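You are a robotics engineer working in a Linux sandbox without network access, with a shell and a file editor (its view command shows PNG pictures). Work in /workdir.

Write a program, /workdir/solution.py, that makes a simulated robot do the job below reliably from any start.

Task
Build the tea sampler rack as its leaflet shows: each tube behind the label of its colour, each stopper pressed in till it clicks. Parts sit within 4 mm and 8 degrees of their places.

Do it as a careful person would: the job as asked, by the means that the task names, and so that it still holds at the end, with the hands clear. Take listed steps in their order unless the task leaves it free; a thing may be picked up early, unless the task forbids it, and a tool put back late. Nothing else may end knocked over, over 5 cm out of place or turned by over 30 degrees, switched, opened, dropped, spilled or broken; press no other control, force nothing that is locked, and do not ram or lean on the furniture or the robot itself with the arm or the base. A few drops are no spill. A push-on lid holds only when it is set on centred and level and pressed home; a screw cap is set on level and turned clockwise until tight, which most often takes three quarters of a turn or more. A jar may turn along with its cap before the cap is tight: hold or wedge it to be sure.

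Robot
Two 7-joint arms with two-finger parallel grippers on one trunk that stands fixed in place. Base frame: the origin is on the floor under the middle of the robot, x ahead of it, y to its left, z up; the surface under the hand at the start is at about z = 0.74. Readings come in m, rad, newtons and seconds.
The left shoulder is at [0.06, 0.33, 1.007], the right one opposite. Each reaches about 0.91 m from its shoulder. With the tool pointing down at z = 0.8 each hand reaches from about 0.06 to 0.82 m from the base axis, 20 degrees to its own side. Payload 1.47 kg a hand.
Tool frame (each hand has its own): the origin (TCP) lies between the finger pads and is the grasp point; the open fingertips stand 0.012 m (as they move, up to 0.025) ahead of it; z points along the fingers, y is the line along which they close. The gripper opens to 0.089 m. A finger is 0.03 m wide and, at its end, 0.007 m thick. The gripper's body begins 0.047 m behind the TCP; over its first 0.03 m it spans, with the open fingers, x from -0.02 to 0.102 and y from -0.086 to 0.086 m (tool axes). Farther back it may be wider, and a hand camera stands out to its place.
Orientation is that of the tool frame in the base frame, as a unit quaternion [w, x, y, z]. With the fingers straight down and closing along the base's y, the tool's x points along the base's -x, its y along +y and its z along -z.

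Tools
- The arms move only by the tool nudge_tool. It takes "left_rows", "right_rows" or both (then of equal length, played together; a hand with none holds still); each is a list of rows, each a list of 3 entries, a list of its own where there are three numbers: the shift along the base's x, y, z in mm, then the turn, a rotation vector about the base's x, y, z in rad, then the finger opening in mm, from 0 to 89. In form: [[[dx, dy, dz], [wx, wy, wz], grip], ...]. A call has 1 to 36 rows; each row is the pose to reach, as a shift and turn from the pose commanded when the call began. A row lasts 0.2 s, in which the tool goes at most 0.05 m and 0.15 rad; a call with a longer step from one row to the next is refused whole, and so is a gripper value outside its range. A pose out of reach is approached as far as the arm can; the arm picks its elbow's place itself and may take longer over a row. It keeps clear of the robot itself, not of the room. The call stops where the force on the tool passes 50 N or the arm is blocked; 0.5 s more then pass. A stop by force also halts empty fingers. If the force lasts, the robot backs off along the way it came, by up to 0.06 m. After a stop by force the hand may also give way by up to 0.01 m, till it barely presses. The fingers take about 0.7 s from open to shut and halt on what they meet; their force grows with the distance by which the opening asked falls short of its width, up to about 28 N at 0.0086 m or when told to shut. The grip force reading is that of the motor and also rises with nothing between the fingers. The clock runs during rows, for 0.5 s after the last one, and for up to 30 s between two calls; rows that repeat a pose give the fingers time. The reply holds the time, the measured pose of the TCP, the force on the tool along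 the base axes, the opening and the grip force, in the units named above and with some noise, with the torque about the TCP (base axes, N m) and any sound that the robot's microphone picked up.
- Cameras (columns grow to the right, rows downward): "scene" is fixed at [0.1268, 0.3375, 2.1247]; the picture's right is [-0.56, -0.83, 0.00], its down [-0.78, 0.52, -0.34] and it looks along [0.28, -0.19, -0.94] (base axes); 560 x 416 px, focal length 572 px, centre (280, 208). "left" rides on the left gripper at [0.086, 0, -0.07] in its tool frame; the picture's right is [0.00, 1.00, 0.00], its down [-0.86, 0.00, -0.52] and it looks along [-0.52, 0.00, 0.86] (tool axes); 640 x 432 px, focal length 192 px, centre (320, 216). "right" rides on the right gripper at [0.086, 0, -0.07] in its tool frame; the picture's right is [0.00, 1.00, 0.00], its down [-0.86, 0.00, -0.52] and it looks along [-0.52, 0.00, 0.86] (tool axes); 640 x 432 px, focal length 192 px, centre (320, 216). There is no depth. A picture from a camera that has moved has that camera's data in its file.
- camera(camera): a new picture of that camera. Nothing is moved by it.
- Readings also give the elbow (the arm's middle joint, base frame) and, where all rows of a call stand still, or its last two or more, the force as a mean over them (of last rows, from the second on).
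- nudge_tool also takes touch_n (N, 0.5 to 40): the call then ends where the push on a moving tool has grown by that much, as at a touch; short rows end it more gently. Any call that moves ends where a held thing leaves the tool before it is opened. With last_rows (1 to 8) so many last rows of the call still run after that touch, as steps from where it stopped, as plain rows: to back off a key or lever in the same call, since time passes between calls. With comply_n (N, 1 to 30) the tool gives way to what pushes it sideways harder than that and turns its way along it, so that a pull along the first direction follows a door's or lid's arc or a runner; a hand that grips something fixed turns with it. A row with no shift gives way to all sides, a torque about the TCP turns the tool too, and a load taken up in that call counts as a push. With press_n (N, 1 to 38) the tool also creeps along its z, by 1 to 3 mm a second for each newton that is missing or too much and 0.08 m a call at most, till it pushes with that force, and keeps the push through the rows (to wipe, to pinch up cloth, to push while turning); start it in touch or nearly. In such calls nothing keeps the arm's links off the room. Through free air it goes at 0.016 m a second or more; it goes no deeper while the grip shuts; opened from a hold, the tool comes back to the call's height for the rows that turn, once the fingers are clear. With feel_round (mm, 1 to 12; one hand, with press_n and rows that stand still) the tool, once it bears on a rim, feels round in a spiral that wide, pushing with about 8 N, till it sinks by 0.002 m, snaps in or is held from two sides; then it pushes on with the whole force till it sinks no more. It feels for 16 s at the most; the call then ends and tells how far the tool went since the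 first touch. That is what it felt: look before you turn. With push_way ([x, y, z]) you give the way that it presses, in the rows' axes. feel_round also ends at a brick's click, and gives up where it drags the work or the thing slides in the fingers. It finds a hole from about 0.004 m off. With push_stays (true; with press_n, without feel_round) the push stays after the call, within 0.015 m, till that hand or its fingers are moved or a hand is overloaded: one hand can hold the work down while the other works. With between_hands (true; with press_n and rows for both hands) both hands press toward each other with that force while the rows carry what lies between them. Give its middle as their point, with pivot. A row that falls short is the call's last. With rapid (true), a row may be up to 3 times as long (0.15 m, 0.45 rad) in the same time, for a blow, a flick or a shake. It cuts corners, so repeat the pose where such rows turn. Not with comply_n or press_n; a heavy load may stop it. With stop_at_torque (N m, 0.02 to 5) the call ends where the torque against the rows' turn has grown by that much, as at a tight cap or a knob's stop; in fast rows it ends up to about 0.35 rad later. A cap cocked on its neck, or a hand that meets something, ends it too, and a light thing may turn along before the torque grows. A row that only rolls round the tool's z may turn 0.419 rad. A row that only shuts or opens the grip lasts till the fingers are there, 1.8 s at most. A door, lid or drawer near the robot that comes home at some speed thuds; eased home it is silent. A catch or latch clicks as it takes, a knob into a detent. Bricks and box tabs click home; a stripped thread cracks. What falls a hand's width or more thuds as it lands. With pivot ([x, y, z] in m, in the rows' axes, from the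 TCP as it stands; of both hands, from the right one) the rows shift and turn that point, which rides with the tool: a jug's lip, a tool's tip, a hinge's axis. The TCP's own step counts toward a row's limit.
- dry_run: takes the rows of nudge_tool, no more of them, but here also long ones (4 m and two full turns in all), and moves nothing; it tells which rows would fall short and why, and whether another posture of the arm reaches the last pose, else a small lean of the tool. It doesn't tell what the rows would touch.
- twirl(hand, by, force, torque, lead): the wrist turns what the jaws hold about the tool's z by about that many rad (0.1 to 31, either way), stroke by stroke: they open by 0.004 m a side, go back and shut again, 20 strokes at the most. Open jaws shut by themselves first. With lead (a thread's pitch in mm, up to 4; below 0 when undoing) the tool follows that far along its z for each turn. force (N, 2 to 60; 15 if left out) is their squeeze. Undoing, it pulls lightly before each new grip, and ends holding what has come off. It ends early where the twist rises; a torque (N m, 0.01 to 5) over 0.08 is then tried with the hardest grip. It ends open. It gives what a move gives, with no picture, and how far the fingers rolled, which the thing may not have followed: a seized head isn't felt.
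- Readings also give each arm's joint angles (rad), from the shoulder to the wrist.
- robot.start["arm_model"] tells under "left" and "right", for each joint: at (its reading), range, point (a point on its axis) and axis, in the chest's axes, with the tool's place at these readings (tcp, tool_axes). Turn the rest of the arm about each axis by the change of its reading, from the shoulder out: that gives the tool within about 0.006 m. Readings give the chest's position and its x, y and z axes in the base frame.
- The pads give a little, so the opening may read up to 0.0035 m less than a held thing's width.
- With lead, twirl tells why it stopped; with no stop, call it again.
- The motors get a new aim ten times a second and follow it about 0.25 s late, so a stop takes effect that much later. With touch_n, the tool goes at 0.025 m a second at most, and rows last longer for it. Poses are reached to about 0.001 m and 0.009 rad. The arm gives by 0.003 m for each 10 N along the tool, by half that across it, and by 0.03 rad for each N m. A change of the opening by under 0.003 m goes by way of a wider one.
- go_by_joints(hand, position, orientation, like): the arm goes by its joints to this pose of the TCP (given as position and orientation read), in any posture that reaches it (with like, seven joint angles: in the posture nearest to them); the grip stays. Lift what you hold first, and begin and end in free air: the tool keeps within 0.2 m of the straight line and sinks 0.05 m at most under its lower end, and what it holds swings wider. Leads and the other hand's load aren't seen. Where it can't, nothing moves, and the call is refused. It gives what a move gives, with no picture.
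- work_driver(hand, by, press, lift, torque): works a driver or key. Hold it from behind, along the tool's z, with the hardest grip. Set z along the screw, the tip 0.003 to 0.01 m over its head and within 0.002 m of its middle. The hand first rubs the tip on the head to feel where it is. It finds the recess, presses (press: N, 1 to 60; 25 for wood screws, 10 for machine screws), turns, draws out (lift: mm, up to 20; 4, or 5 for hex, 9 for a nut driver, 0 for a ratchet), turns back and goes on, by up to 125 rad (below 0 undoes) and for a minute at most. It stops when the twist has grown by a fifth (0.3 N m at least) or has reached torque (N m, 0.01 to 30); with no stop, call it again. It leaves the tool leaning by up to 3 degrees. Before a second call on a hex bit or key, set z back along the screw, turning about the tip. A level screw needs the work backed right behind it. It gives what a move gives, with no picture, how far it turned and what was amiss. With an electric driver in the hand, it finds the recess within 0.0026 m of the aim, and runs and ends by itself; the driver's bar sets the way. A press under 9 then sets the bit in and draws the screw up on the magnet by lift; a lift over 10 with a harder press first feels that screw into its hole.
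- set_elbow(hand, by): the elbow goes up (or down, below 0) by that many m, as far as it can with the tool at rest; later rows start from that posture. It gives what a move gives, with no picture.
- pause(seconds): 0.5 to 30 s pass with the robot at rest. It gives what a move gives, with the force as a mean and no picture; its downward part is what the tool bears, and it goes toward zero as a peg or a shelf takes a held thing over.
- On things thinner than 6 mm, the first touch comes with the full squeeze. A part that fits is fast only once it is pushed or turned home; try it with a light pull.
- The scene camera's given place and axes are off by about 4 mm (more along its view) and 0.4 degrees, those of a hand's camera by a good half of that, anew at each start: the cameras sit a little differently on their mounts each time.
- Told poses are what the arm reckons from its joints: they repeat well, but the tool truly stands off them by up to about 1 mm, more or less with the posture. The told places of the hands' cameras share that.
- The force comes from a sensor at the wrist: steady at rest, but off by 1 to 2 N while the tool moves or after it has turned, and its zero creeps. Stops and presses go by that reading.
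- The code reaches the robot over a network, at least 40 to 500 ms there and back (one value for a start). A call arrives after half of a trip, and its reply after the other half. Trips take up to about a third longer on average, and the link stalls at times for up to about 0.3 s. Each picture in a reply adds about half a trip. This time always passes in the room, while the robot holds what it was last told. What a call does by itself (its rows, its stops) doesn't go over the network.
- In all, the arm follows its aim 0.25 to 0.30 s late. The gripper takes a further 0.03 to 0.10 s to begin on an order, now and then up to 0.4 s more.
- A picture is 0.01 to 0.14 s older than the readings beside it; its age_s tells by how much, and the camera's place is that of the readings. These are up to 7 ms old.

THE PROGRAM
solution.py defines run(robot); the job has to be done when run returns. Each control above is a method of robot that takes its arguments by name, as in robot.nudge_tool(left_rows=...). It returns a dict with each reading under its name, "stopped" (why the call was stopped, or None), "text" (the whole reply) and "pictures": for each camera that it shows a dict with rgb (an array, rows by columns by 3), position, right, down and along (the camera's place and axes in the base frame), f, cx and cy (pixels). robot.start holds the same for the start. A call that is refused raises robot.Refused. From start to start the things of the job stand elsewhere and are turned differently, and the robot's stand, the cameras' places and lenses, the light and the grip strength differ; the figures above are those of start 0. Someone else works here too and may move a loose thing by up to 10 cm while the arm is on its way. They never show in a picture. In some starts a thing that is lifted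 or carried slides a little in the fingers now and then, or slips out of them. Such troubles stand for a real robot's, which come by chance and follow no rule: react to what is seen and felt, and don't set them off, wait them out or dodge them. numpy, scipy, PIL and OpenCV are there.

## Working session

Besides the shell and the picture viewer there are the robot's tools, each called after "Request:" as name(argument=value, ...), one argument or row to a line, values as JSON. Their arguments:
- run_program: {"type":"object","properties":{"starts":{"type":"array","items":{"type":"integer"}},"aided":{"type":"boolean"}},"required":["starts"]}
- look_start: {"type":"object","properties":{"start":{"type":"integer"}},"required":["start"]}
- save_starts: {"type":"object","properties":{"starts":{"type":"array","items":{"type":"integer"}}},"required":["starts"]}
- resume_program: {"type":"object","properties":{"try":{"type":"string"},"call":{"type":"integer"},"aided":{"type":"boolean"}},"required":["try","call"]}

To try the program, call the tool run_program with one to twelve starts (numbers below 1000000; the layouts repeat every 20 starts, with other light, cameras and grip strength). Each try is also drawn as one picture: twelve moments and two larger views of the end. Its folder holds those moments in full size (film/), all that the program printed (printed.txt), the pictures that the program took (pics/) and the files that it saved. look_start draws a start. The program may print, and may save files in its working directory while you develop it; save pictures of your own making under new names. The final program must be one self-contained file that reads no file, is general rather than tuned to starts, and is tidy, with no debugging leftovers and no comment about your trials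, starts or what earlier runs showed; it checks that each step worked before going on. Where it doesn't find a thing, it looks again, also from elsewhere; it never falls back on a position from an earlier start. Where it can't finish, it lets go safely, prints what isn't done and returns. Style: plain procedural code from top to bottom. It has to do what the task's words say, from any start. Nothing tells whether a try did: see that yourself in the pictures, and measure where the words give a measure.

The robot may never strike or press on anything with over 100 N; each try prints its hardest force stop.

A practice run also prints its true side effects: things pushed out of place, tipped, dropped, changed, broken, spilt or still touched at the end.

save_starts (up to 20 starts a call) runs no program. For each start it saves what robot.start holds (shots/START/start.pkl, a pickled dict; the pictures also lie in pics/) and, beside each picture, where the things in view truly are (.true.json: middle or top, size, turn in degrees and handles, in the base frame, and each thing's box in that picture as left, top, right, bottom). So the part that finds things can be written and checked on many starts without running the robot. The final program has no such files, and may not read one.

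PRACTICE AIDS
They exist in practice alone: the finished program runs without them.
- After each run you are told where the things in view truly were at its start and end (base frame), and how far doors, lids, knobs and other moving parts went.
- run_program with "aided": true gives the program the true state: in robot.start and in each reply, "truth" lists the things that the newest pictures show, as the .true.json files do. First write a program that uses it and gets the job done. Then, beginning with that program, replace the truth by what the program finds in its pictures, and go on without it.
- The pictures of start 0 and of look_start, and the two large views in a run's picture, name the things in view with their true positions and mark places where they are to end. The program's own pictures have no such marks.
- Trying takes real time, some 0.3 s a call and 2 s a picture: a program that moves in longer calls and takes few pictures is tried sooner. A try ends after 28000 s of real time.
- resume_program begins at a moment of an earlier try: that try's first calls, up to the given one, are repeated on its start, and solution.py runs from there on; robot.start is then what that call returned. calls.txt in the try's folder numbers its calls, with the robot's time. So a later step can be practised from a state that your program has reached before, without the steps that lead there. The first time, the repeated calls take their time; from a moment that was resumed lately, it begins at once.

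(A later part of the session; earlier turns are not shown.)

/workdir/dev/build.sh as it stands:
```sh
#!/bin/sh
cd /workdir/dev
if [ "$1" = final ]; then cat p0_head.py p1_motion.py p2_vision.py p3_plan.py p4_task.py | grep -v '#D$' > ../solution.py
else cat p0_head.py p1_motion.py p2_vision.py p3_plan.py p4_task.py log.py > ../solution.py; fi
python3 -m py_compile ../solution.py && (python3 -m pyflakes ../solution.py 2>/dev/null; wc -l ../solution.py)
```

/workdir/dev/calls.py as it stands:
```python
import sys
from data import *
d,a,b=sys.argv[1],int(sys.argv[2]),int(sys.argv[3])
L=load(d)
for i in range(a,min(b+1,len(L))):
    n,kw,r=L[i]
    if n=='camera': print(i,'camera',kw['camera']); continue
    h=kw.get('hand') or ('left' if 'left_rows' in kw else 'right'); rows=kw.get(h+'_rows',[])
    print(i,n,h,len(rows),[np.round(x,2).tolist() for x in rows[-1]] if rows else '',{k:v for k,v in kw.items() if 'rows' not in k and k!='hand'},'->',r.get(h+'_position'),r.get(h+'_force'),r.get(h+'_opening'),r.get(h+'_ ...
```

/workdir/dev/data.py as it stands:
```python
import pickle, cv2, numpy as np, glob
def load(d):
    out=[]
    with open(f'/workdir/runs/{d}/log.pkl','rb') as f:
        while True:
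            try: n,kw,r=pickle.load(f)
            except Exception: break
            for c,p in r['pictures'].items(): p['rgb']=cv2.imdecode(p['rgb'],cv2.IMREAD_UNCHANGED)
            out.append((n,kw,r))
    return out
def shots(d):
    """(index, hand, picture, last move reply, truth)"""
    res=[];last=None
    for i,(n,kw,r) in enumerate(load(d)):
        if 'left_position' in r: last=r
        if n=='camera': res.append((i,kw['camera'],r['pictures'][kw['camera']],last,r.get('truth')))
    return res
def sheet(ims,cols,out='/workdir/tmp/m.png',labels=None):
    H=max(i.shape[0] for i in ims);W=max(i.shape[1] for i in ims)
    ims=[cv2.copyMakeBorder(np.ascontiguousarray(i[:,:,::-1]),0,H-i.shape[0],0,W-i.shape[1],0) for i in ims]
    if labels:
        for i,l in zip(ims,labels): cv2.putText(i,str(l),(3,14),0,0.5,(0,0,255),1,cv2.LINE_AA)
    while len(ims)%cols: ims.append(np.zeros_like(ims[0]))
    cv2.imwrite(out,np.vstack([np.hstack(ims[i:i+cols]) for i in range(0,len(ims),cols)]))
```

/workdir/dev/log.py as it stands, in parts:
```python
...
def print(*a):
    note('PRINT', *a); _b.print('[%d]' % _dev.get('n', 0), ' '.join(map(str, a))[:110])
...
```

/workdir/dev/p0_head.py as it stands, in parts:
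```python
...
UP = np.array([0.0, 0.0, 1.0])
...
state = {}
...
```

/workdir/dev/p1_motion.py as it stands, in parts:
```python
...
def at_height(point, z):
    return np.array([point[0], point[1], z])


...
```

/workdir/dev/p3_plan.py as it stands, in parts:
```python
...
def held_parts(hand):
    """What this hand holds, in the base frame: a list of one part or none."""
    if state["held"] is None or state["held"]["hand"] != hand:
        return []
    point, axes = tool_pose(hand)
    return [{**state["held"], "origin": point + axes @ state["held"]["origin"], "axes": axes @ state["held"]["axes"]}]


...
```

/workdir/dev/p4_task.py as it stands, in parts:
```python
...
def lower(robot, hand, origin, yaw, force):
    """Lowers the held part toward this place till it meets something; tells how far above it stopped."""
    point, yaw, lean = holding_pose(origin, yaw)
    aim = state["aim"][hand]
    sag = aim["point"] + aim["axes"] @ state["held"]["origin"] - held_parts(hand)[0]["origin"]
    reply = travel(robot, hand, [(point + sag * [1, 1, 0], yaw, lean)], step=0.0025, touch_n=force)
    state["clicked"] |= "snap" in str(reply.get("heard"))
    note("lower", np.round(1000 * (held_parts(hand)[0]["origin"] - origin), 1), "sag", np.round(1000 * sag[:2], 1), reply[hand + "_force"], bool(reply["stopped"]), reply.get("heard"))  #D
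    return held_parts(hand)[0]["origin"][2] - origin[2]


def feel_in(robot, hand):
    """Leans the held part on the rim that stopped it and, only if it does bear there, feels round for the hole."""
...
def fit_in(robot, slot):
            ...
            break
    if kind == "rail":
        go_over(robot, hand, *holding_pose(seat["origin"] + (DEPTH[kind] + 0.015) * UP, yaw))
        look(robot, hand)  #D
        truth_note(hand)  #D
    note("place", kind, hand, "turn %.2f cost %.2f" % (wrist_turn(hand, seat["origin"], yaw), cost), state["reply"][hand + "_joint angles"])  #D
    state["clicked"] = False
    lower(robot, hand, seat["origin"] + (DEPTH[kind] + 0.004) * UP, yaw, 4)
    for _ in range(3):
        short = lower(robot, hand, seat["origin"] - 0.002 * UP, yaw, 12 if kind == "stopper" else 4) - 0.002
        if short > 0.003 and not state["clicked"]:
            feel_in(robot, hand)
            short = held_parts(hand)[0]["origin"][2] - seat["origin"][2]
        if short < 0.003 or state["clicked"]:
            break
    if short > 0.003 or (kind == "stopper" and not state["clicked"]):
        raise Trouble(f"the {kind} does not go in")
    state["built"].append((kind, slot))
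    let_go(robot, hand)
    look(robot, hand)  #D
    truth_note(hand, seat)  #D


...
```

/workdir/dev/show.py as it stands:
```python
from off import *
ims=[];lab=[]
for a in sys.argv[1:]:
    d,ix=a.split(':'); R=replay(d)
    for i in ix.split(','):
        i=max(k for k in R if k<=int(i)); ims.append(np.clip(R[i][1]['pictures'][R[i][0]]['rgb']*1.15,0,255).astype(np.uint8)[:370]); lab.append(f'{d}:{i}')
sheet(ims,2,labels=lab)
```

```bash
cd /workdir/dev; python3 - <<'EOF'
s=open('p4_task.py').read()
s=s.replace("point + sag * [1, 1, 0]","point + sag * [0.5, 0.5, 0]")
s=s.replace('''    for _ in range(3):
        short = lower(robot, hand, seat["origin"] - 0.002 * UP, yaw, 12 if kind == "stopper" else 4) - 0.002
        if short > 0.003 and not state["clicked"]:
            feel_in(robot, hand)
            short = held_parts(hand)[0]["origin"][2] - seat["origin"][2]
        if short < 0.003 or state["clicked"]:
            break
''','''    goal = seat["origin"] - 0.002 * UP
    for _ in range(3):
        short = lower(robot, hand, goal, yaw, 12 if kind == "stopper" else 4) - 0.002
        if short > 0.003 and not state["clicked"]:
            feel_in(robot, hand)
            origin = held_parts(hand)[0]["origin"]
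            short, goal = origin[2] - seat["origin"][2], at_height(origin, goal[2])
        if short < 0.003 or state["clicked"]:
            break
''')
open('p4_task.py','w').write(s)
EOF
./build.sh
```

```text
1123 ../solution.py
```

Request:
run_program(
  starts=[1,2,3,4,5,6,7,11],
  aided=true,
)

```text
start 1: the program ran to its end; ended at 286 s after 128 calls; force stops 0; side effects: none; picture: runs/008_start1/film.png
truly, at the start (base frame, m): slate rack foot middle [0.275, 0.074, 0.751], turned 94.0 degrees; rack post middle [0.336, -0.245, 0.779], turned -96.0 degrees; rack post middle [0.272, -0.291, 0.779], turned -74.0 degrees; rack rail middle [0.447, -0.151, 0.745], turned -68.0 degrees; red sample tube middle [0.472, 0.156, 0.803], turned -71.0 degrees; cream sample tube middle [0.409, 0.165, 0.803], turned -71.0 degrees; green sample tube middle [0.452, 0.212, 0.803], turned -71.0 degrees; yellow sample tube middle [0.39, 0.222, 0.803], turned -71.0 degrees; blue sample tube middle [0.432, 0.269, 0.803], turned -71.0 degrees; tube stopper middle [0.339, -0.333, 0.752], turned -110.0 degrees; tube stopper middle [0.402, -0.353, 0.752], turned 72.0 degrees; tube stopper middle [0.319, -0.448, 0.752], turned 97.0 degrees; tube stopper middle [0.499, -0.351, 0.752], turned -84.0 degrees; tube stopper middle [0.371, -0.473, 0.752], turned -82.0 degrees; filling block middle [0.426, 0.203, 0.754], turned -71.0 degrees; leaflet middle [0.678, 0.176, 0.873], turned -99.0 degrees
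truly, at the end (base frame, m): slate rack foot middle [0.275, 0.072, 0.751], turned 94.0 degrees; rack post middle [0.283, -0.046, 0.787], turned -54.0 degrees; rack post middle [0.267, 0.19, 0.787], turned 20.0 degrees; rack rail middle [0.275, 0.073, 0.817], turned -86.0 degrees; red sample tube middle [0.28, -0.012, 0.805], turned -86.0 degrees; cream sample tube middle [0.409, 0.165, 0.803], turned -71.0 degrees; green sample tube middle [0.452, 0.212, 0.803], turned -71.0 degrees; yellow sample tube middle [0.39, 0.222, 0.803], turned -71.0 degrees; blue sample tube middle [0.432, 0.269, 0.803], turned -71.0 degrees; tube stopper middle [0.339, -0.333, 0.752], turned -110.0 degrees; tube stopper middle [0.402, -0.353, 0.752], turned 72.0 degrees; tube stopper middle [0.319, -0.448, 0.752], turned 97.0 degrees; tube stopper middle [0.499, -0.351, 0.752], turned -84.0 degrees; tube stopper middle [0.371, -0.473, 0.752], turned -82.0 degrees; filling block middle [0.426, 0.203, 0.754], turned -71.0 degrees; mini tea cake middle [0.4, 0.69, 0.75], turned -75.0 degrees
[95] Trouble: the tube is not where it was.
[110] Trouble: the tube is not where it was.
[125] Trouble: the tube is not where it was.
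[127] Not done: tube, tube, tube, tube, stopper, stopper, stopper, stopper, stopper
built 4, t=286, real 360 s

start 2: the program ran to its end; ended at 440 s after 231 calls; force stops 0; side effects: none; picture: runs/008_start2/film.png
truly, at the start (base frame, m): slate rack foot middle [0.352, -0.031, 0.751], turned 128.0 degrees; rack post middle [0.388, -0.216, 0.779], turned -82.0 degrees; rack post middle [0.307, -0.33, 0.779], turned -117.0 degrees; rack rail middle [0.532, -0.119, 0.745], turned -92.0 degrees; red sample tube middle [0.453, 0.224, 0.803], turned -78.0 degrees; cream sample tube middle [0.392, 0.242, 0.803], turned -78.0 degrees; green sample tube middle [0.441, 0.283, 0.803], turned -78.0 degrees; yellow sample tube middle [0.38, 0.3, 0.803], turned -78.0 degrees; blue sample tube middle [0.428, 0.341, 0.803], turned -78.0 degrees; tube stopper middle [0.367, -0.266, 0.752], turned -78.0 degrees; tube stopper middle [0.446, -0.227, 0.752], turned -105.0 degrees; tube stopper middle [0.413, -0.44, 0.752], turned 156.0 degrees; tube stopper middle [0.439, -0.313, 0.752], turned -115.0 degrees; tube stopper middle [0.478, -0.401, 0.752], turned -54.0 degrees; filling block middle [0.413, 0.277, 0.754], turned -78.0 degrees; leaflet middle [0.709, 0.203, 0.873], turned -94.0 degrees
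truly, at the end (base frame, m): slate rack foot middle [0.352, -0.031, 0.751], turned 128.0 degrees; rack rail middle [0.352, -0.031, 0.817], turned -52.0 degrees; red sample tube middle [0.404, -0.097, 0.805], turned -53.0 degrees; cream sample tube middle [0.378, -0.064, 0.805], turned -52.0 degrees; green sample tube middle [0.352, -0.031, 0.805], turned -52.0 degrees; yellow sample tube middle [0.326, 0.003, 0.805], turned -52.0 degrees; blue sample tube middle [0.301, 0.036, 0.805], turned -52.0 degrees; tube stopper middle [0.352, -0.031, 0.864], turned -55.0 degrees; tube stopper middle [0.404, -0.097, 0.864], turned -152.0 degrees; tube stopper middle [0.378, -0.064, 0.864], turned -77.0 degrees; filling block middle [0.413, 0.277, 0.754], turned -78.0 degrees; leaflet middle [0.681, -0.27, 0.873], turned 90.0 degrees; mini tea cake middle [0.4, 0.74, 0.75], turned -75.0 degrees
built 13, t=439, real 580 s

start 3: the program ran to its end; ended at 424 s after 232 calls; force stops 0; side effects: none; picture: runs/008_start3/film.png
truly, at the start (base frame, m): slate rack foot middle [0.387, 0.004, 0.751], turned -108.0 degrees; rack post middle [0.295, -0.212, 0.779], turned -74.0 degrees; rack post middle [0.394, -0.172, 0.779], turned -59.0 degrees; rack rail middle [0.529, -0.029, 0.745], turned -88.0 degrees; red sample tube middle [0.538, 0.246, 0.803], turned -88.0 degrees; cream sample tube middle [0.482, 0.274, 0.803], turned -88.0 degrees; green sample tube middle [0.537, 0.305, 0.803], turned -88.0 degrees; yellow sample tube middle [0.48, 0.334, 0.803], turned -88.0 degrees; blue sample tube middle [0.535, 0.365, 0.803], turned -88.0 degrees; tube stopper middle [0.399, -0.224, 0.752], turned -57.0 degrees; tube stopper middle [0.464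, -0.178, 0.752], turned -69.0 degrees; tube stopper middle [0.542, -0.288, 0.752], turned -121.0 degrees; tube stopper middle [0.34, -0.299, 0.752], turned -103.0 degrees; tube stopper middle [0.402, -0.301, 0.752], turned -152.0 degrees; filling block middle [0.509, 0.305, 0.754], turned -88.0 degrees; leaflet middle [0.707, 0.221, 0.873], turned -93.0 degrees
truly, at the end (base frame, m): slate rack foot middle [0.387, 0.004, 0.751], turned -108.0 degrees; rack post middle [0.351, -0.109, 0.787], turned -62.0 degrees; rack post middle [0.424, 0.116, 0.787], turned -3.0 degrees; rack rail middle [0.388, 0.004, 0.817], turned -108.0 degrees; red sample tube middle [0.413, 0.084, 0.805], turned -108.0 degrees; cream sample tube middle [0.4, 0.043, 0.805], turned -98.0 degrees; green sample tube middle [0.388, 0.004, 0.805], turned -108.0 degrees; yellow sample tube middle [0.375, -0.037, 0.805], turned -108.0 degrees; blue sample tube middle [0.362, -0.077, 0.805], turned -108.0 degrees; tube stopper middle [0.413, 0.084, 0.864], turned -75.0 degrees; tube stopper middle [0.375, -0.037, 0.864], turned -117.0 degrees; tube stopper middle [0.362, -0.077, 0.864], turned 147.0 degrees; tube stopper middle [0.388, 0.004, 0.864], turned -141.0 degrees; tube stopper middle [0.4, 0.043, 0.864], turned -170.0 degrees; filling block middle [0.509, 0.305, 0.754], turned -88.0 degrees
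built 13, t=424, real 598 s

start 4: the program ran to its end; ended at 421 s after 226 calls; force stops 0; side effects: none; picture: runs/008_start4/film.png
truly, at the start (base frame, m): slate rack foot middle [0.459, -0.027, 0.751], turned 108.0 degrees; rack post middle [0.385, -0.218, 0.779], turned -98.0 degrees; rack post middle [0.395, -0.296, 0.779], turned -111.0 degrees; rack rail middle [0.61, -0.025, 0.745], turned -81.0 degrees; red sample tube middle [0.438, 0.196, 0.803], turned -96.0 degrees; cream sample tube middle [0.385, 0.232, 0.803], turned -96.0 degrees; green sample tube middle [0.444, 0.256, 0.803], turned -96.0 degrees; yellow sample tube middle [0.392, 0.291, 0.803], turned -96.0 degrees; blue sample tube middle [0.451, 0.315, 0.803], turned -96.0 degrees; tube stopper middle [0.475, -0.263, 0.752], turned -179.0 degrees; tube stopper middle [0.45, -0.328, 0.752], turned -114.0 degrees; tube stopper middle [0.52, -0.282, 0.752], turned -84.0 degrees; tube stopper middle [0.592, -0.31, 0.752], turned -88.0 degrees; tube stopper middle [0.613, -0.356, 0.752], turned -92.0 degrees; filling block middle [0.416, 0.259, 0.754], turned -96.0 degrees; leaflet middle [0.781, -0.27, 0.873], turned 90.0 degrees
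truly, at the end (base frame, m): slate rack foot middle [0.459, -0.027, 0.751], turned 108.0 degrees; rack rail middle [0.459, -0.027, 0.817], turned -73.0 degrees; red sample tube middle [0.484, -0.107, 0.805], turned -73.0 degrees; cream sample tube middle [0.471, -0.067, 0.805], turned -73.0 degrees; green sample tube middle [0.459, -0.027, 0.805], turned -73.0 degrees; yellow sample tube middle [0.446, 0.013, 0.805], turned -73.0 degrees; blue sample tube middle [0.433, 0.053, 0.805], turned -73.0 degrees; tube stopper middle [0.471, -0.067, 0.864], turned 153.0 degrees; tube stopper middle [0.484, -0.107, 0.864], turned -97.0 degrees; tube stopper middle [0.459, -0.027, 0.864], turned -82.0 degrees; tube stopper middle [0.446, 0.013, 0.864], turned -71.0 degrees; tube stopper middle [0.433, 0.053, 0.864], turned -120.0 degrees; filling block middle [0.416, 0.259, 0.754], turned -96.0 degrees
built 13, t=420, real 578 s

start 5: the program ran to its end; ended at 550 s after 257 calls; force stops 0; side effects: none; picture: runs/008_start5/film.png
truly, at the start (base frame, m): slate rack foot middle [0.391, 0.014, 0.751], turned 124.0 degrees; rack post middle [0.37, -0.167, 0.779], turned -92.0 degrees; rack post middle [0.283, -0.231, 0.779], turned -66.0 degrees; rack rail middle [0.534, 0.304, 0.745], turned 87.0 degrees; red sample tube middle [0.44, 0.271, 0.803], turned -56.0 degrees; cream sample tube middle [0.376, 0.265, 0.803], turned -56.0 degrees; green sample tube middle [0.406, 0.321, 0.803], turned -56.0 degrees; yellow sample tube middle [0.343, 0.315, 0.803], turned -56.0 degrees; blue sample tube middle [0.373, 0.371, 0.803], turned -56.0 degrees; tube stopper middle [0.555, -0.146, 0.752], turned -69.0 degrees; tube stopper middle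 [0.373, -0.257, 0.752], turned -113.0 degrees; tube stopper middle [0.547, -0.328, 0.752], turned -98.0 degrees; tube stopper middle [0.482, -0.181, 0.752], turned -94.0 degrees; tube stopper middle [0.54, -0.203, 0.752], turned -95.0 degrees; filling block middle [0.383, 0.306, 0.754], turned -56.0 degrees; leaflet middle [0.731, -0.17, 0.873], turned 90.0 degrees
truly, at the end (base frame, m): slate rack foot middle [0.391, 0.014, 0.751], turned 124.0 degrees; rack post middle [0.457, -0.084, 0.787], turned -88.0 degrees; rack post middle [0.325, 0.111, 0.787], turned -168.0 degrees; rack rail middle [0.391, 0.014, 0.817], turned 124.0 degrees; red sample tube middle [0.438, -0.056, 0.805], turned -56.0 degrees; cream sample tube middle [0.414, -0.021, 0.805], turned -56.0 degrees; green sample tube middle [0.391, 0.014, 0.805], turned -57.0 degrees; yellow sample tube middle [0.367, 0.048, 0.805], turned -57.0 degrees; blue sample tube middle [0.345, 0.083, 0.818], turned -67.0 degrees; tube stopper middle [0.35, 0.082, 0.877], turned -113.0 degrees; tube stopper middle [0.438, -0.056, 0.864], turned -93.0 degrees; tube stopper middle [0.367, 0.048, 0.864], turned -139.0 degrees; tube stopper middle [0.414, -0.021, 0.864], turned -105.0 degrees; tube stopper middle [0.391, 0.014, 0.864], turned -136.0 degrees; filling block middle [0.383, 0.306, 0.754], turned -56.0 degrees
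[231] Trouble: the stopper does not go in.
built 13, t=550, real 752 s

start 6: the program ran to its end; ended at 146 s after 72 calls; force stops 0; side effects: none; picture: runs/008_start6/film.png
truly, at the start (base frame, m): slate rack foot middle [0.37, -0.037, 0.751], turned -103.0 degrees; rack post middle [0.347, -0.227, 0.779], turned -113.0 degrees; rack post middle [0.256, -0.229, 0.779], turned -52.0 degrees; rack rail middle [0.525, -0.002, 0.745], turned 99.0 degrees; red sample tube middle [0.335, 0.223, 0.803], turned -74.0 degrees; cream sample tube middle [0.273, 0.236, 0.803], turned -74.0 degrees; green sample tube middle [0.318, 0.281, 0.803], turned -74.0 degrees; yellow sample tube middle [0.256, 0.294, 0.803], turned -74.0 degrees; blue sample tube middle [0.301, 0.338, 0.803], turned -74.0 degrees; tube stopper middle [0.393, -0.233, 0.752], turned -105.0 degrees; tube stopper middle [0.387, -0.28, 0.752], turned -92.0 degrees; tube stopper middle [0.331, -0.378, 0.752], turned -137.0 degrees; tube stopper middle [0.531, -0.277, 0.752], turned -85.0 degrees; tube stopper middle [0.533, -0.223, 0.752], turned -75.0 degrees; leaflet middle [0.681, 0.26, 0.873], turned -89.0 degrees; filling block middle [0.291, 0.273, 0.754], turned -74.0 degrees
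truly, at the end (base frame, m): slate rack foot middle [0.37, -0.037, 0.751], turned -103.0 degrees; rack post middle [0.396, 0.078, 0.787], turned -7.0 degrees; rack post middle [0.354, -0.137, 0.793], turned -55.0 degrees; rack rail middle [0.525, -0.002, 0.745], turned 99.0 degrees; red sample tube middle [0.335, 0.223, 0.803], turned -74.0 degrees; cream sample tube middle [0.273, 0.236, 0.803], turned -74.0 degrees; green sample tube middle [0.318, 0.281, 0.803], turned -74.0 degrees; yellow sample tube middle [0.256, 0.294, 0.803], turned -74.0 degrees; blue sample tube middle [0.301, 0.338, 0.803], turned -74.0 degrees; tube stopper middle [0.393, -0.233, 0.752], turned -105.0 degrees; tube stopper middle [0.387, -0.28, 0.752], turned -92.0 degrees; tube stopper middle [0.331, -0.378, 0.752], turned -137.0 degrees; tube stopper middle [0.531, -0.277, 0.752], turned -85.0 degrees; tube stopper middle [0.533, -0.223, 0.752], turned -75.0 degrees; filling block middle [0.291, 0.273, 0.754], turned -74.0 degrees; leaflet middle [0.681, 0.26, 0.873], turned -89.0 degrees
[49] Trouble: the post slipped out of the fingers.
[60] Trouble: no loose post is to be seen.
[70] Trouble: no loose post is to be seen.
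[71] Not done: post, rail, tube, tube, tube, tube, tube, stopper, stopper, stopper, stopper, stopper
built 1, t=146, real 189 s

start 7: the program ran to its end; ended at 207 s after 117 calls; force stops 0; side effects: none; picture: runs/008_start7/film.png
truly, at the start (base frame, m): slate rack foot middle [0.343, -0.094, 0.751], turned -86.0 degrees; rack post middle [0.255, -0.279, 0.779], turned -126.0 degrees; rack post middle [0.244, -0.342, 0.779], turned -71.0 degrees; rack rail middle [0.525, -0.138, 0.745], turned 83.0 degrees; red sample tube middle [0.494, 0.048, 0.803], turned -115.0 degrees; cream sample tube middle [0.456, 0.099, 0.803], turned -115.0 degrees; green sample tube middle [0.519, 0.103, 0.803], turned -115.0 degrees; yellow sample tube middle [0.481, 0.153, 0.803], turned -115.0 degrees; blue sample tube middle [0.544, 0.157, 0.803], turned -115.0 degrees; tube stopper middle [0.302, -0.291, 0.752], turned 6.0 degrees; tube stopper middle [0.521, -0.344, 0.752], turned -95.0 degrees; tube stopper middle [0.321, -0.338, 0.752], turned -93.0 degrees; tube stopper middle [0.452, -0.316, 0.752], turned -111.0 degrees; tube stopper middle [0.398, -0.325, 0.752], turned -127.0 degrees; filling block middle [0.494, 0.114, 0.754], turned -115.0 degrees; leaflet middle [0.681, -0.27, 0.873], turned 90.0 degrees
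truly, at the end (base frame, m): slate rack foot middle [0.343, -0.094, 0.751], turned -86.0 degrees; rack post middle [0.241, -0.186, 0.748], turned -137.0 degrees; rack post middle [0.335, 0.023, 0.787], turned -173.0 degrees; rack rail middle [0.525, -0.138, 0.745], turned 83.0 degrees; red sample tube middle [0.494, 0.048, 0.803], turned -115.0 degrees; cream sample tube middle [0.456, 0.099, 0.803], turned -115.0 degrees; green sample tube middle [0.519, 0.103, 0.803], turned -115.0 degrees; yellow sample tube middle [0.481, 0.153, 0.803], turned -115.0 degrees; blue sample tube middle [0.544, 0.157, 0.803], turned -115.0 degrees; tube stopper middle [0.302, -0.291, 0.752], turned 6.0 degrees; tube stopper middle [0.521, -0.344, 0.752], turned -95.0 degrees; tube stopper middle [0.321, -0.338, 0.752], turned -93.0 degrees; tube stopper middle [0.452, -0.316, 0.752], turned -111.0 degrees; tube stopper middle [0.398, -0.325, 0.752], turned -127.0 degrees; leaflet middle [0.681, -0.27, 0.873], turned 90.0 degrees; mini tea cake middle [0.4, 0.74, 0.75], turned -75.0 degrees
[33] Trouble: the post slipped out of the fingers.
[51] Trouble: the post is not between the fingers.
[80] Trouble: no loose post is to be seen.
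[97] Trouble: the post is not where it was.
[114] Trouble: the post is not between the fingers.
[116] Not done: post, rail, tube, tube, tube, tube, tube, stopper, stopper, stopper, stopper, stopper
built 1, t=208, real 269 s

start 11: the program ran to its end; ended at 626 s after 283 calls; force stops 0; side effects: none; picture: runs/008_start11/film.png
truly, at the start (base frame, m): slate rack foot middle [0.382, 0.308, 0.751], turned 92.0 degrees; rack post middle [0.485, -0.072, 0.779], turned -128.0 degrees; rack post middle [0.41, -0.072, 0.779], turned -125.0 degrees; rack rail middle [0.555, 0.134, 0.745], turned -55.0 degrees; red sample tube middle [0.611, 0.332, 0.803], turned -63.0 degrees; cream sample tube middle [0.548, 0.333, 0.803], turned -63.0 degrees; green sample tube middle [0.584, 0.385, 0.803], turned -63.0 degrees; yellow sample tube middle [0.521, 0.387, 0.803], turned -63.0 degrees; blue sample tube middle [0.557, 0.439, 0.803], turned -63.0 degrees; tube stopper middle [0.635, -0.129, 0.752], turned -90.0 degrees; tube stopper middle [0.479, -0.125, 0.752], turned -54.0 degrees; tube stopper middle [0.441, -0.259, 0.752], turned -82.0 degrees; tube stopper middle [0.527, -0.199, 0.752], turned -88.0 degrees; tube stopper middle [0.493, -0.266, 0.752], turned -95.0 degrees; leaflet middle [0.781, -0.12, 0.873], turned 90.0 degrees; filling block middle [0.559, 0.373, 0.754], turned -63.0 degrees
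truly, at the end (base frame, m): slate rack foot middle [0.382, 0.308, 0.751], turned 92.0 degrees; rack post middle [0.378, 0.426, 0.787], turned -66.0 degrees; rack rail middle [0.383, 0.307, 0.817], turned -88.0 degrees; cream sample tube middle [0.384, 0.266, 0.805], turned -88.0 degrees; green sample tube middle [0.383, 0.307, 0.805], turned -88.0 degrees; yellow sample tube middle [0.381, 0.35, 0.805], turned -88.0 degrees; blue sample tube middle [0.379, 0.391, 0.805], turned -88.0 degrees; tube stopper middle [0.379, 0.391, 0.864], turned 126.0 degrees; tube stopper middle [0.386, 0.224, 0.864], turned -8.0 degrees; tube stopper middle [0.384, 0.266, 0.864], turned -5.0 degrees; tube stopper middle [0.381, 0.35, 0.864], turned -27.0 degrees; tube stopper middle [0.383, 0.307, 0.864], turned -32.0 degrees; filling block middle [0.559, 0.373, 0.754], turned -63.0 degrees
built 13, t=626, real 789 s
```

```bash
cd /workdir/runs; cat > ../dev/slides.py <<'EOF'
import re,sys,glob
for d in sorted(glob.glob('/workdir/runs/%s*'%sys.argv[1])):
    out=[]
    for l in open(d+'/notes.txt'):
        m=re.match(r'\[(\d+)\] TRUTH held (\w+) \[(.*?)\] tilt (\d+)',l)
        if m:
            e=[float(x) for x in m[3].split()]
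            if max(map(abs,e))>2.2 or int(m[4])>1: out.append('%s %s %s t%s'%(m[1],m[2],e,m[4]))
        elif 'heard=' in l and 'heard=None' not in l and 'snap' not in l: out.append(l.strip()[:60])
        elif 'left the tool' in l: out.append(l.split()[0]+'LEFT')
    print(d[14:],'; '.join(out))
EOF
python3 ../dev/slides.py 008; n() { grep -v survey $1/notes.txt | awk -F'[][]' -v a=$2 -v b=$3 '$2>=a && $2<=b' | grep -v "stopped=" | cut -c1-${4:-130}; echo; }; n 008_start1 92 95; n 008_start6 42 52; n 008_start7 28 53;  n 008_start5 222 252 | grep -E "lower|lean|feel|TRUTH|PRINT|rack"
```

```text
008_start1 
008_start11 
008_start2 51 post [2.4, -1.0, -0.3] t1
008_start3 
008_start4 
008_start5 246 stopper [2.2, -0.1, -1.3] t15
008_start6 [49]    t=104.9 heard=thud stopped=stopped in row 9 (right h
008_start7 [33]    t=64.9 heard=thud stopped=stopped in row 15 (right h
[92] TRUTH seat tube [ 0.4 -1.2 -0.5] tilt 0
[92] == tube (-0.042, 0.0) t=222
[95] block [-0.2 -0.8] agree 1.00 of 77
[95] votes cream [0.   0.04 0.01 0.   0.  ]
[95] PRINT Trouble: the tube is not where it was.

[43] post  [ 1.2 -0.2] agree 1.00 of 95 score 0.92
[43] pick post right turn 1.52 cost 0.26 room 0.055 [0.403, -0.85, 0.089, 3.005, 0.075, 0.986, -1.672]
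[45] post  [-0.2 -0.3] agree 0.80 of 101 score 0.85
[46] opening 0.0161
[49] PRINT Trouble: the post slipped out of the fingers.
[51] TRUTH [('ck post', [0.354, -0.137, 0.793], 31)]

[28] post  [-1.6 -1.5] agree 1.00 of 95 score 0.75
[28] pick post right turn 1.06 cost 0.30 room 0.017 [0.208, -0.951, 0.08, 3.047, 0.072, 1.047, -2.135]
[30] post  [ 0.7 -1.5] agree 0.80 of 101 score 0.74
[31] opening 0.0155
[33] PRINT Trouble: the post slipped out of the fingers.
[35] TRUTH [('ck post', [0.241, -0.186, 0.748], 90)]
[44] rack foot [1.9 0.7] 0.15 deg agree 0.73 of 319
[48] post  [-0.5 -2.4] agree 0.60 of 95 score 0.40
[48] post search [ 3.1 -6.4] agree 0.57 of 95 score 0.46
[48] pick post right turn 1.55 cost 0.23 room 0.050 [-0.01, -1.019, 0.813, 2.916, 0.733, 1.187, -2.192]
[49] elbow right [-0.01, -1.019, 0.813, 2.916, 0.733, 1.187, -2.192] -> [0.703, -0.77, 0.065, 2.971, 0.056, 0.941, -1.649] [-0.3  
[51] post  [-4.7  3.8] agree 0.48 of 98 score 0.23
[51] post search [-62.8 -27. ] agree 0.52 of 101 score 0.36
[51] post search [-61.2 -43.4] agree 0.56 of 101 score 0.42
[51] PRINT Trouble: the post is not between the fingers.
[53] TRUTH [('ck post', [0.241, -0.186, 0.748], 90)]

[227] TRUTH held stopper [ 1.5  0.1 -0. ] tilt 1
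[227] rack rail [-1.5  1.9] -0.08 deg agree 0.94 of 34
[228] lower [-0.1  0.7 -0.4] sag [ 0.  -0.1] [-0.2, 0.2, -0.3] False None
[229] lower [2.4 3.2 9.3] sag [ 0.1 -0.7] [-0.3, -0.2, 0.1] True None
[230] lean [0.0, -0.5, 0.0] [0.3455, 0.089, 0.8895]
[231] lower [0.5 0.9 3.6] sag [-0.2 -0.3] [0.3, -0.3, 5.6] False None
[231] PRINT Trouble: the stopper does not go in.
[233] TRUTH [('le tube', [0.343, 0.087, 0.842], 5), ('stopper', [0.345, 0.09, 0.904], 15)]
[242] rack rail [ 0.7 -1.8] -0.06 deg agree 0.64 of 184
[246] TRUTH held stopper [ 2.2 -0.1 -1.3] tilt 15
[246] rack rail [0.2 0.4] -0.20 deg agree 0.94 of 31
[247] lower [-0.   0.4  8.6] sag [-0.2 -0.4] [0.1, 0.1, 1.0] True None
[248] lower [ 1.1  0.6 24.6] sag [-0.3 -0.9] [-0.3, 0.0, 1.6] True None
[249] lean [-0.1, -0.2, 3.6] [0.3449, 0.0848, 0.9065]
[250] lower [ 0.2 -1.  16.3] sag [-0.8 -1. ] [1.0, -0.2, 2.6] True None
[251] lean [1.2, -0.2, 5.7] [0.3454, 0.0847, 0.8986]
[252] feel  None [[-0.0002, -0.0008, -0.0041]]
```

```bash
cd /workdir/dev; python3 calls.py 008_start5 227 233; python3 calls.py 008_start5 250 254; python3 calls.py 008_start6 47 49;  python3 calls.py 008_start7 32 33; python3 show.py 008_start5:227,233 008_start6:51,58 008_start1:95 008_start7:51
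```

```text
227 camera right
228 nudge_tool right 6 [[-1.35, 1.96, -11.0], [0.0, 0.0, -0.0], 0.0] {'touch_n': 4} -> [0.3433, 0.0866, 0.8989] [-0.2, 0.2, -0.3] 0.0276  [('t', '479.0'), ("right joints allow a turn about the tool's z of", '[4.189, -2.443]')]
229 nudge_tool right 8 [[0.02, -0.32, -17.0], [0.0, 0.0, 0.0], 0.0] {'touch_n': 12} -> [0.3455, 0.0889, 0.8916] [-0.3, -0.2, 0.1] 0.0273  [('t', '481.6'), ("right joints allow a turn about the tool's z of", '[4.189, -2.443]'), ('stopped in row 8 (right hand)', 'the force on the tool changed by as much as was asked; the commanded p')]
230 nudge_tool right 4 [[0.0, 0.0, -2.5], [0.0, 0.0, 0.0], 0.0] {} -> [0.3455, 0.089, 0.8895] [0.0, -0.5, 0.0] 0.0273  [('t', '483.2'), ("right joints allow a turn about the tool's z of", '[4.189, -2.443]')]
231 nudge_tool right 4 [[0.11, 0.14, -6.8], [0.0, 0.0, 0.0], 0.0] {'touch_n': 12} -> [0.3459, 0.0899, 0.8859] [0.3, -0.3, 5.6] 0.0273  [('t', '484.9'), ("right joints allow a turn about the tool's z of", '[4.189, -2.443]')]
232 nudge_tool right 4 [[0.0, 0.0, 39.5], [0.0, 0.0, 0.0], 0.0] {} -> [0.3453, 0.0888, 0.9222] [-0.1, 0.4, -0.6] 0.0273  [('t', '486.5'), ("right joints allow a turn about the tool's z of", '[4.189, -2.443]')]
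233 camera right
250 nudge_tool right 10 [[0.42, 0.48, -22.1], [-0.0, 0.0, -0.0], 0.0] {'touch_n': 12} -> [0.345, 0.084, 0.8986] [1.0, -0.2, 2.6] 0.0273  [('t', '520.8'), ("right joints allow a turn about the tool's z of", '[4.189, -2.443]'), ('stopped in row 6 (right hand)', 'the force on the tool changed by as much as was asked; the commanded p')]
251 nudge_tool right 4 [[0.0, 0.0, -2.5], [0.0, 0.0, 0.0], 0.0] {} -> [0.3454, 0.0847, 0.8986] [1.2, -0.2, 5.7] 0.0273  [('t', '522.4'), ("right joints allow a turn about the tool's z of", '[4.189, -2.443]')]
252 nudge_tool right 3 [[0.0, 0.0, 0.0], [0.0, 0.0, 0.0], 0.0] {'press_n': 10, 'feel_round': 3, 'push_way': [0, 0, -1]} -> [0.345, 0.0841, 0.8945] [1.6, -0.5, 8.0] 0.0273  [('t', '539.5'), ("right joints allow a turn about the tool's z of", '[4.189, -2.443]'), ('the right tool went since the first touch', '[-0.0002, -0.0008, -0.0041]')]
253 nudge_tool right 7 [[0.51, -0.03, -13.8], [-0.0, -0.0, -0.0], 0.0] {'touch_n': 12} -> [0.3455, 0.0845, 0.8855] [-1.1, -2.2, 16.0] 0.0273  [('t', '541.8'), ("right joints allow a turn about the tool's z of", '[4.189, -2.443]'), ('heard', 'snap')]
254 nudge_tool right 1 [[0.0, 0.0, 0.0], [0.0, 0.0, 0.0], 42.0] {} -> [0.3451, 0.0843, 0.8853] [-0.2, -0.2, 0.0] 0.0418  [('t', '543.8'), ("right joints allow a turn about the tool's z of", '[4.189, -2.443]')]
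47 nudge_tool right 4 [[0.0, 0.0, 40.0], [0.0, 0.0, 0.0], 0.0] {} -> [0.2559, -0.2299, 0.8403] [0.5, 0.1, -0.7] 0.0161  [('t', '99.6'), ("right joints allow a turn about the tool's z of", '[3.316, -2.269]')]
48 nudge_tool right 10 [[87.05, 76.09, 110.63], [-0.0, -0.0, 0.03], 0.0] {} -> [0.3432, -0.1535, 0.9509] [0.1, -0.1, -0.3] 0.0156  [('t', '102.4'), ("right joints allow a turn about the tool's z of", '[5.585, -1.571]')]
49 nudge_tool right 24 [[0.0, 0.0, -113.03], [0.0, 0.0, 0.0], 0.0] {'touch_n': 6} -> [0.3437, -0.1533, 0.9196] [0.2, 0.1, -0.4] 0.0  [('t', '104.9'), ("right joints allow a turn about the tool's z of", '[5.585, -1.571]'), ('heard', 'thud'), ('stopped in row 9 (right hand)', 'the held thing left the tool; the commanded pose is now the measured o')]
32 nudge_tool right 4 [[0.0, 0.0, 40.0], [0.0, 0.0, 0.0], 0.0] {} -> [0.2538, -0.2767, 0.8399] [0.3, 0.0, -0.1] 0.0155  [('t', '61.4'), ("right joints allow a turn about the tool's z of", '[1.571, -1.92]')]
33 nudge_tool right 25 [[82.55, 302.82, 109.21], [-0.0, 0.0, -2.56], 0.0] {} -> [0.2886, -0.1515, 0.9491] [0.5, 1.2, 0.3] 0.0  [('t', '64.9'), ("right joints allow a turn about the tool's z of", '[4.189, -3.665]'), ('heard', 'thud'), ('stopped in row 15 (right hand)', 'the held thing left the tool; the commanded pose is now the measured o')]
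```

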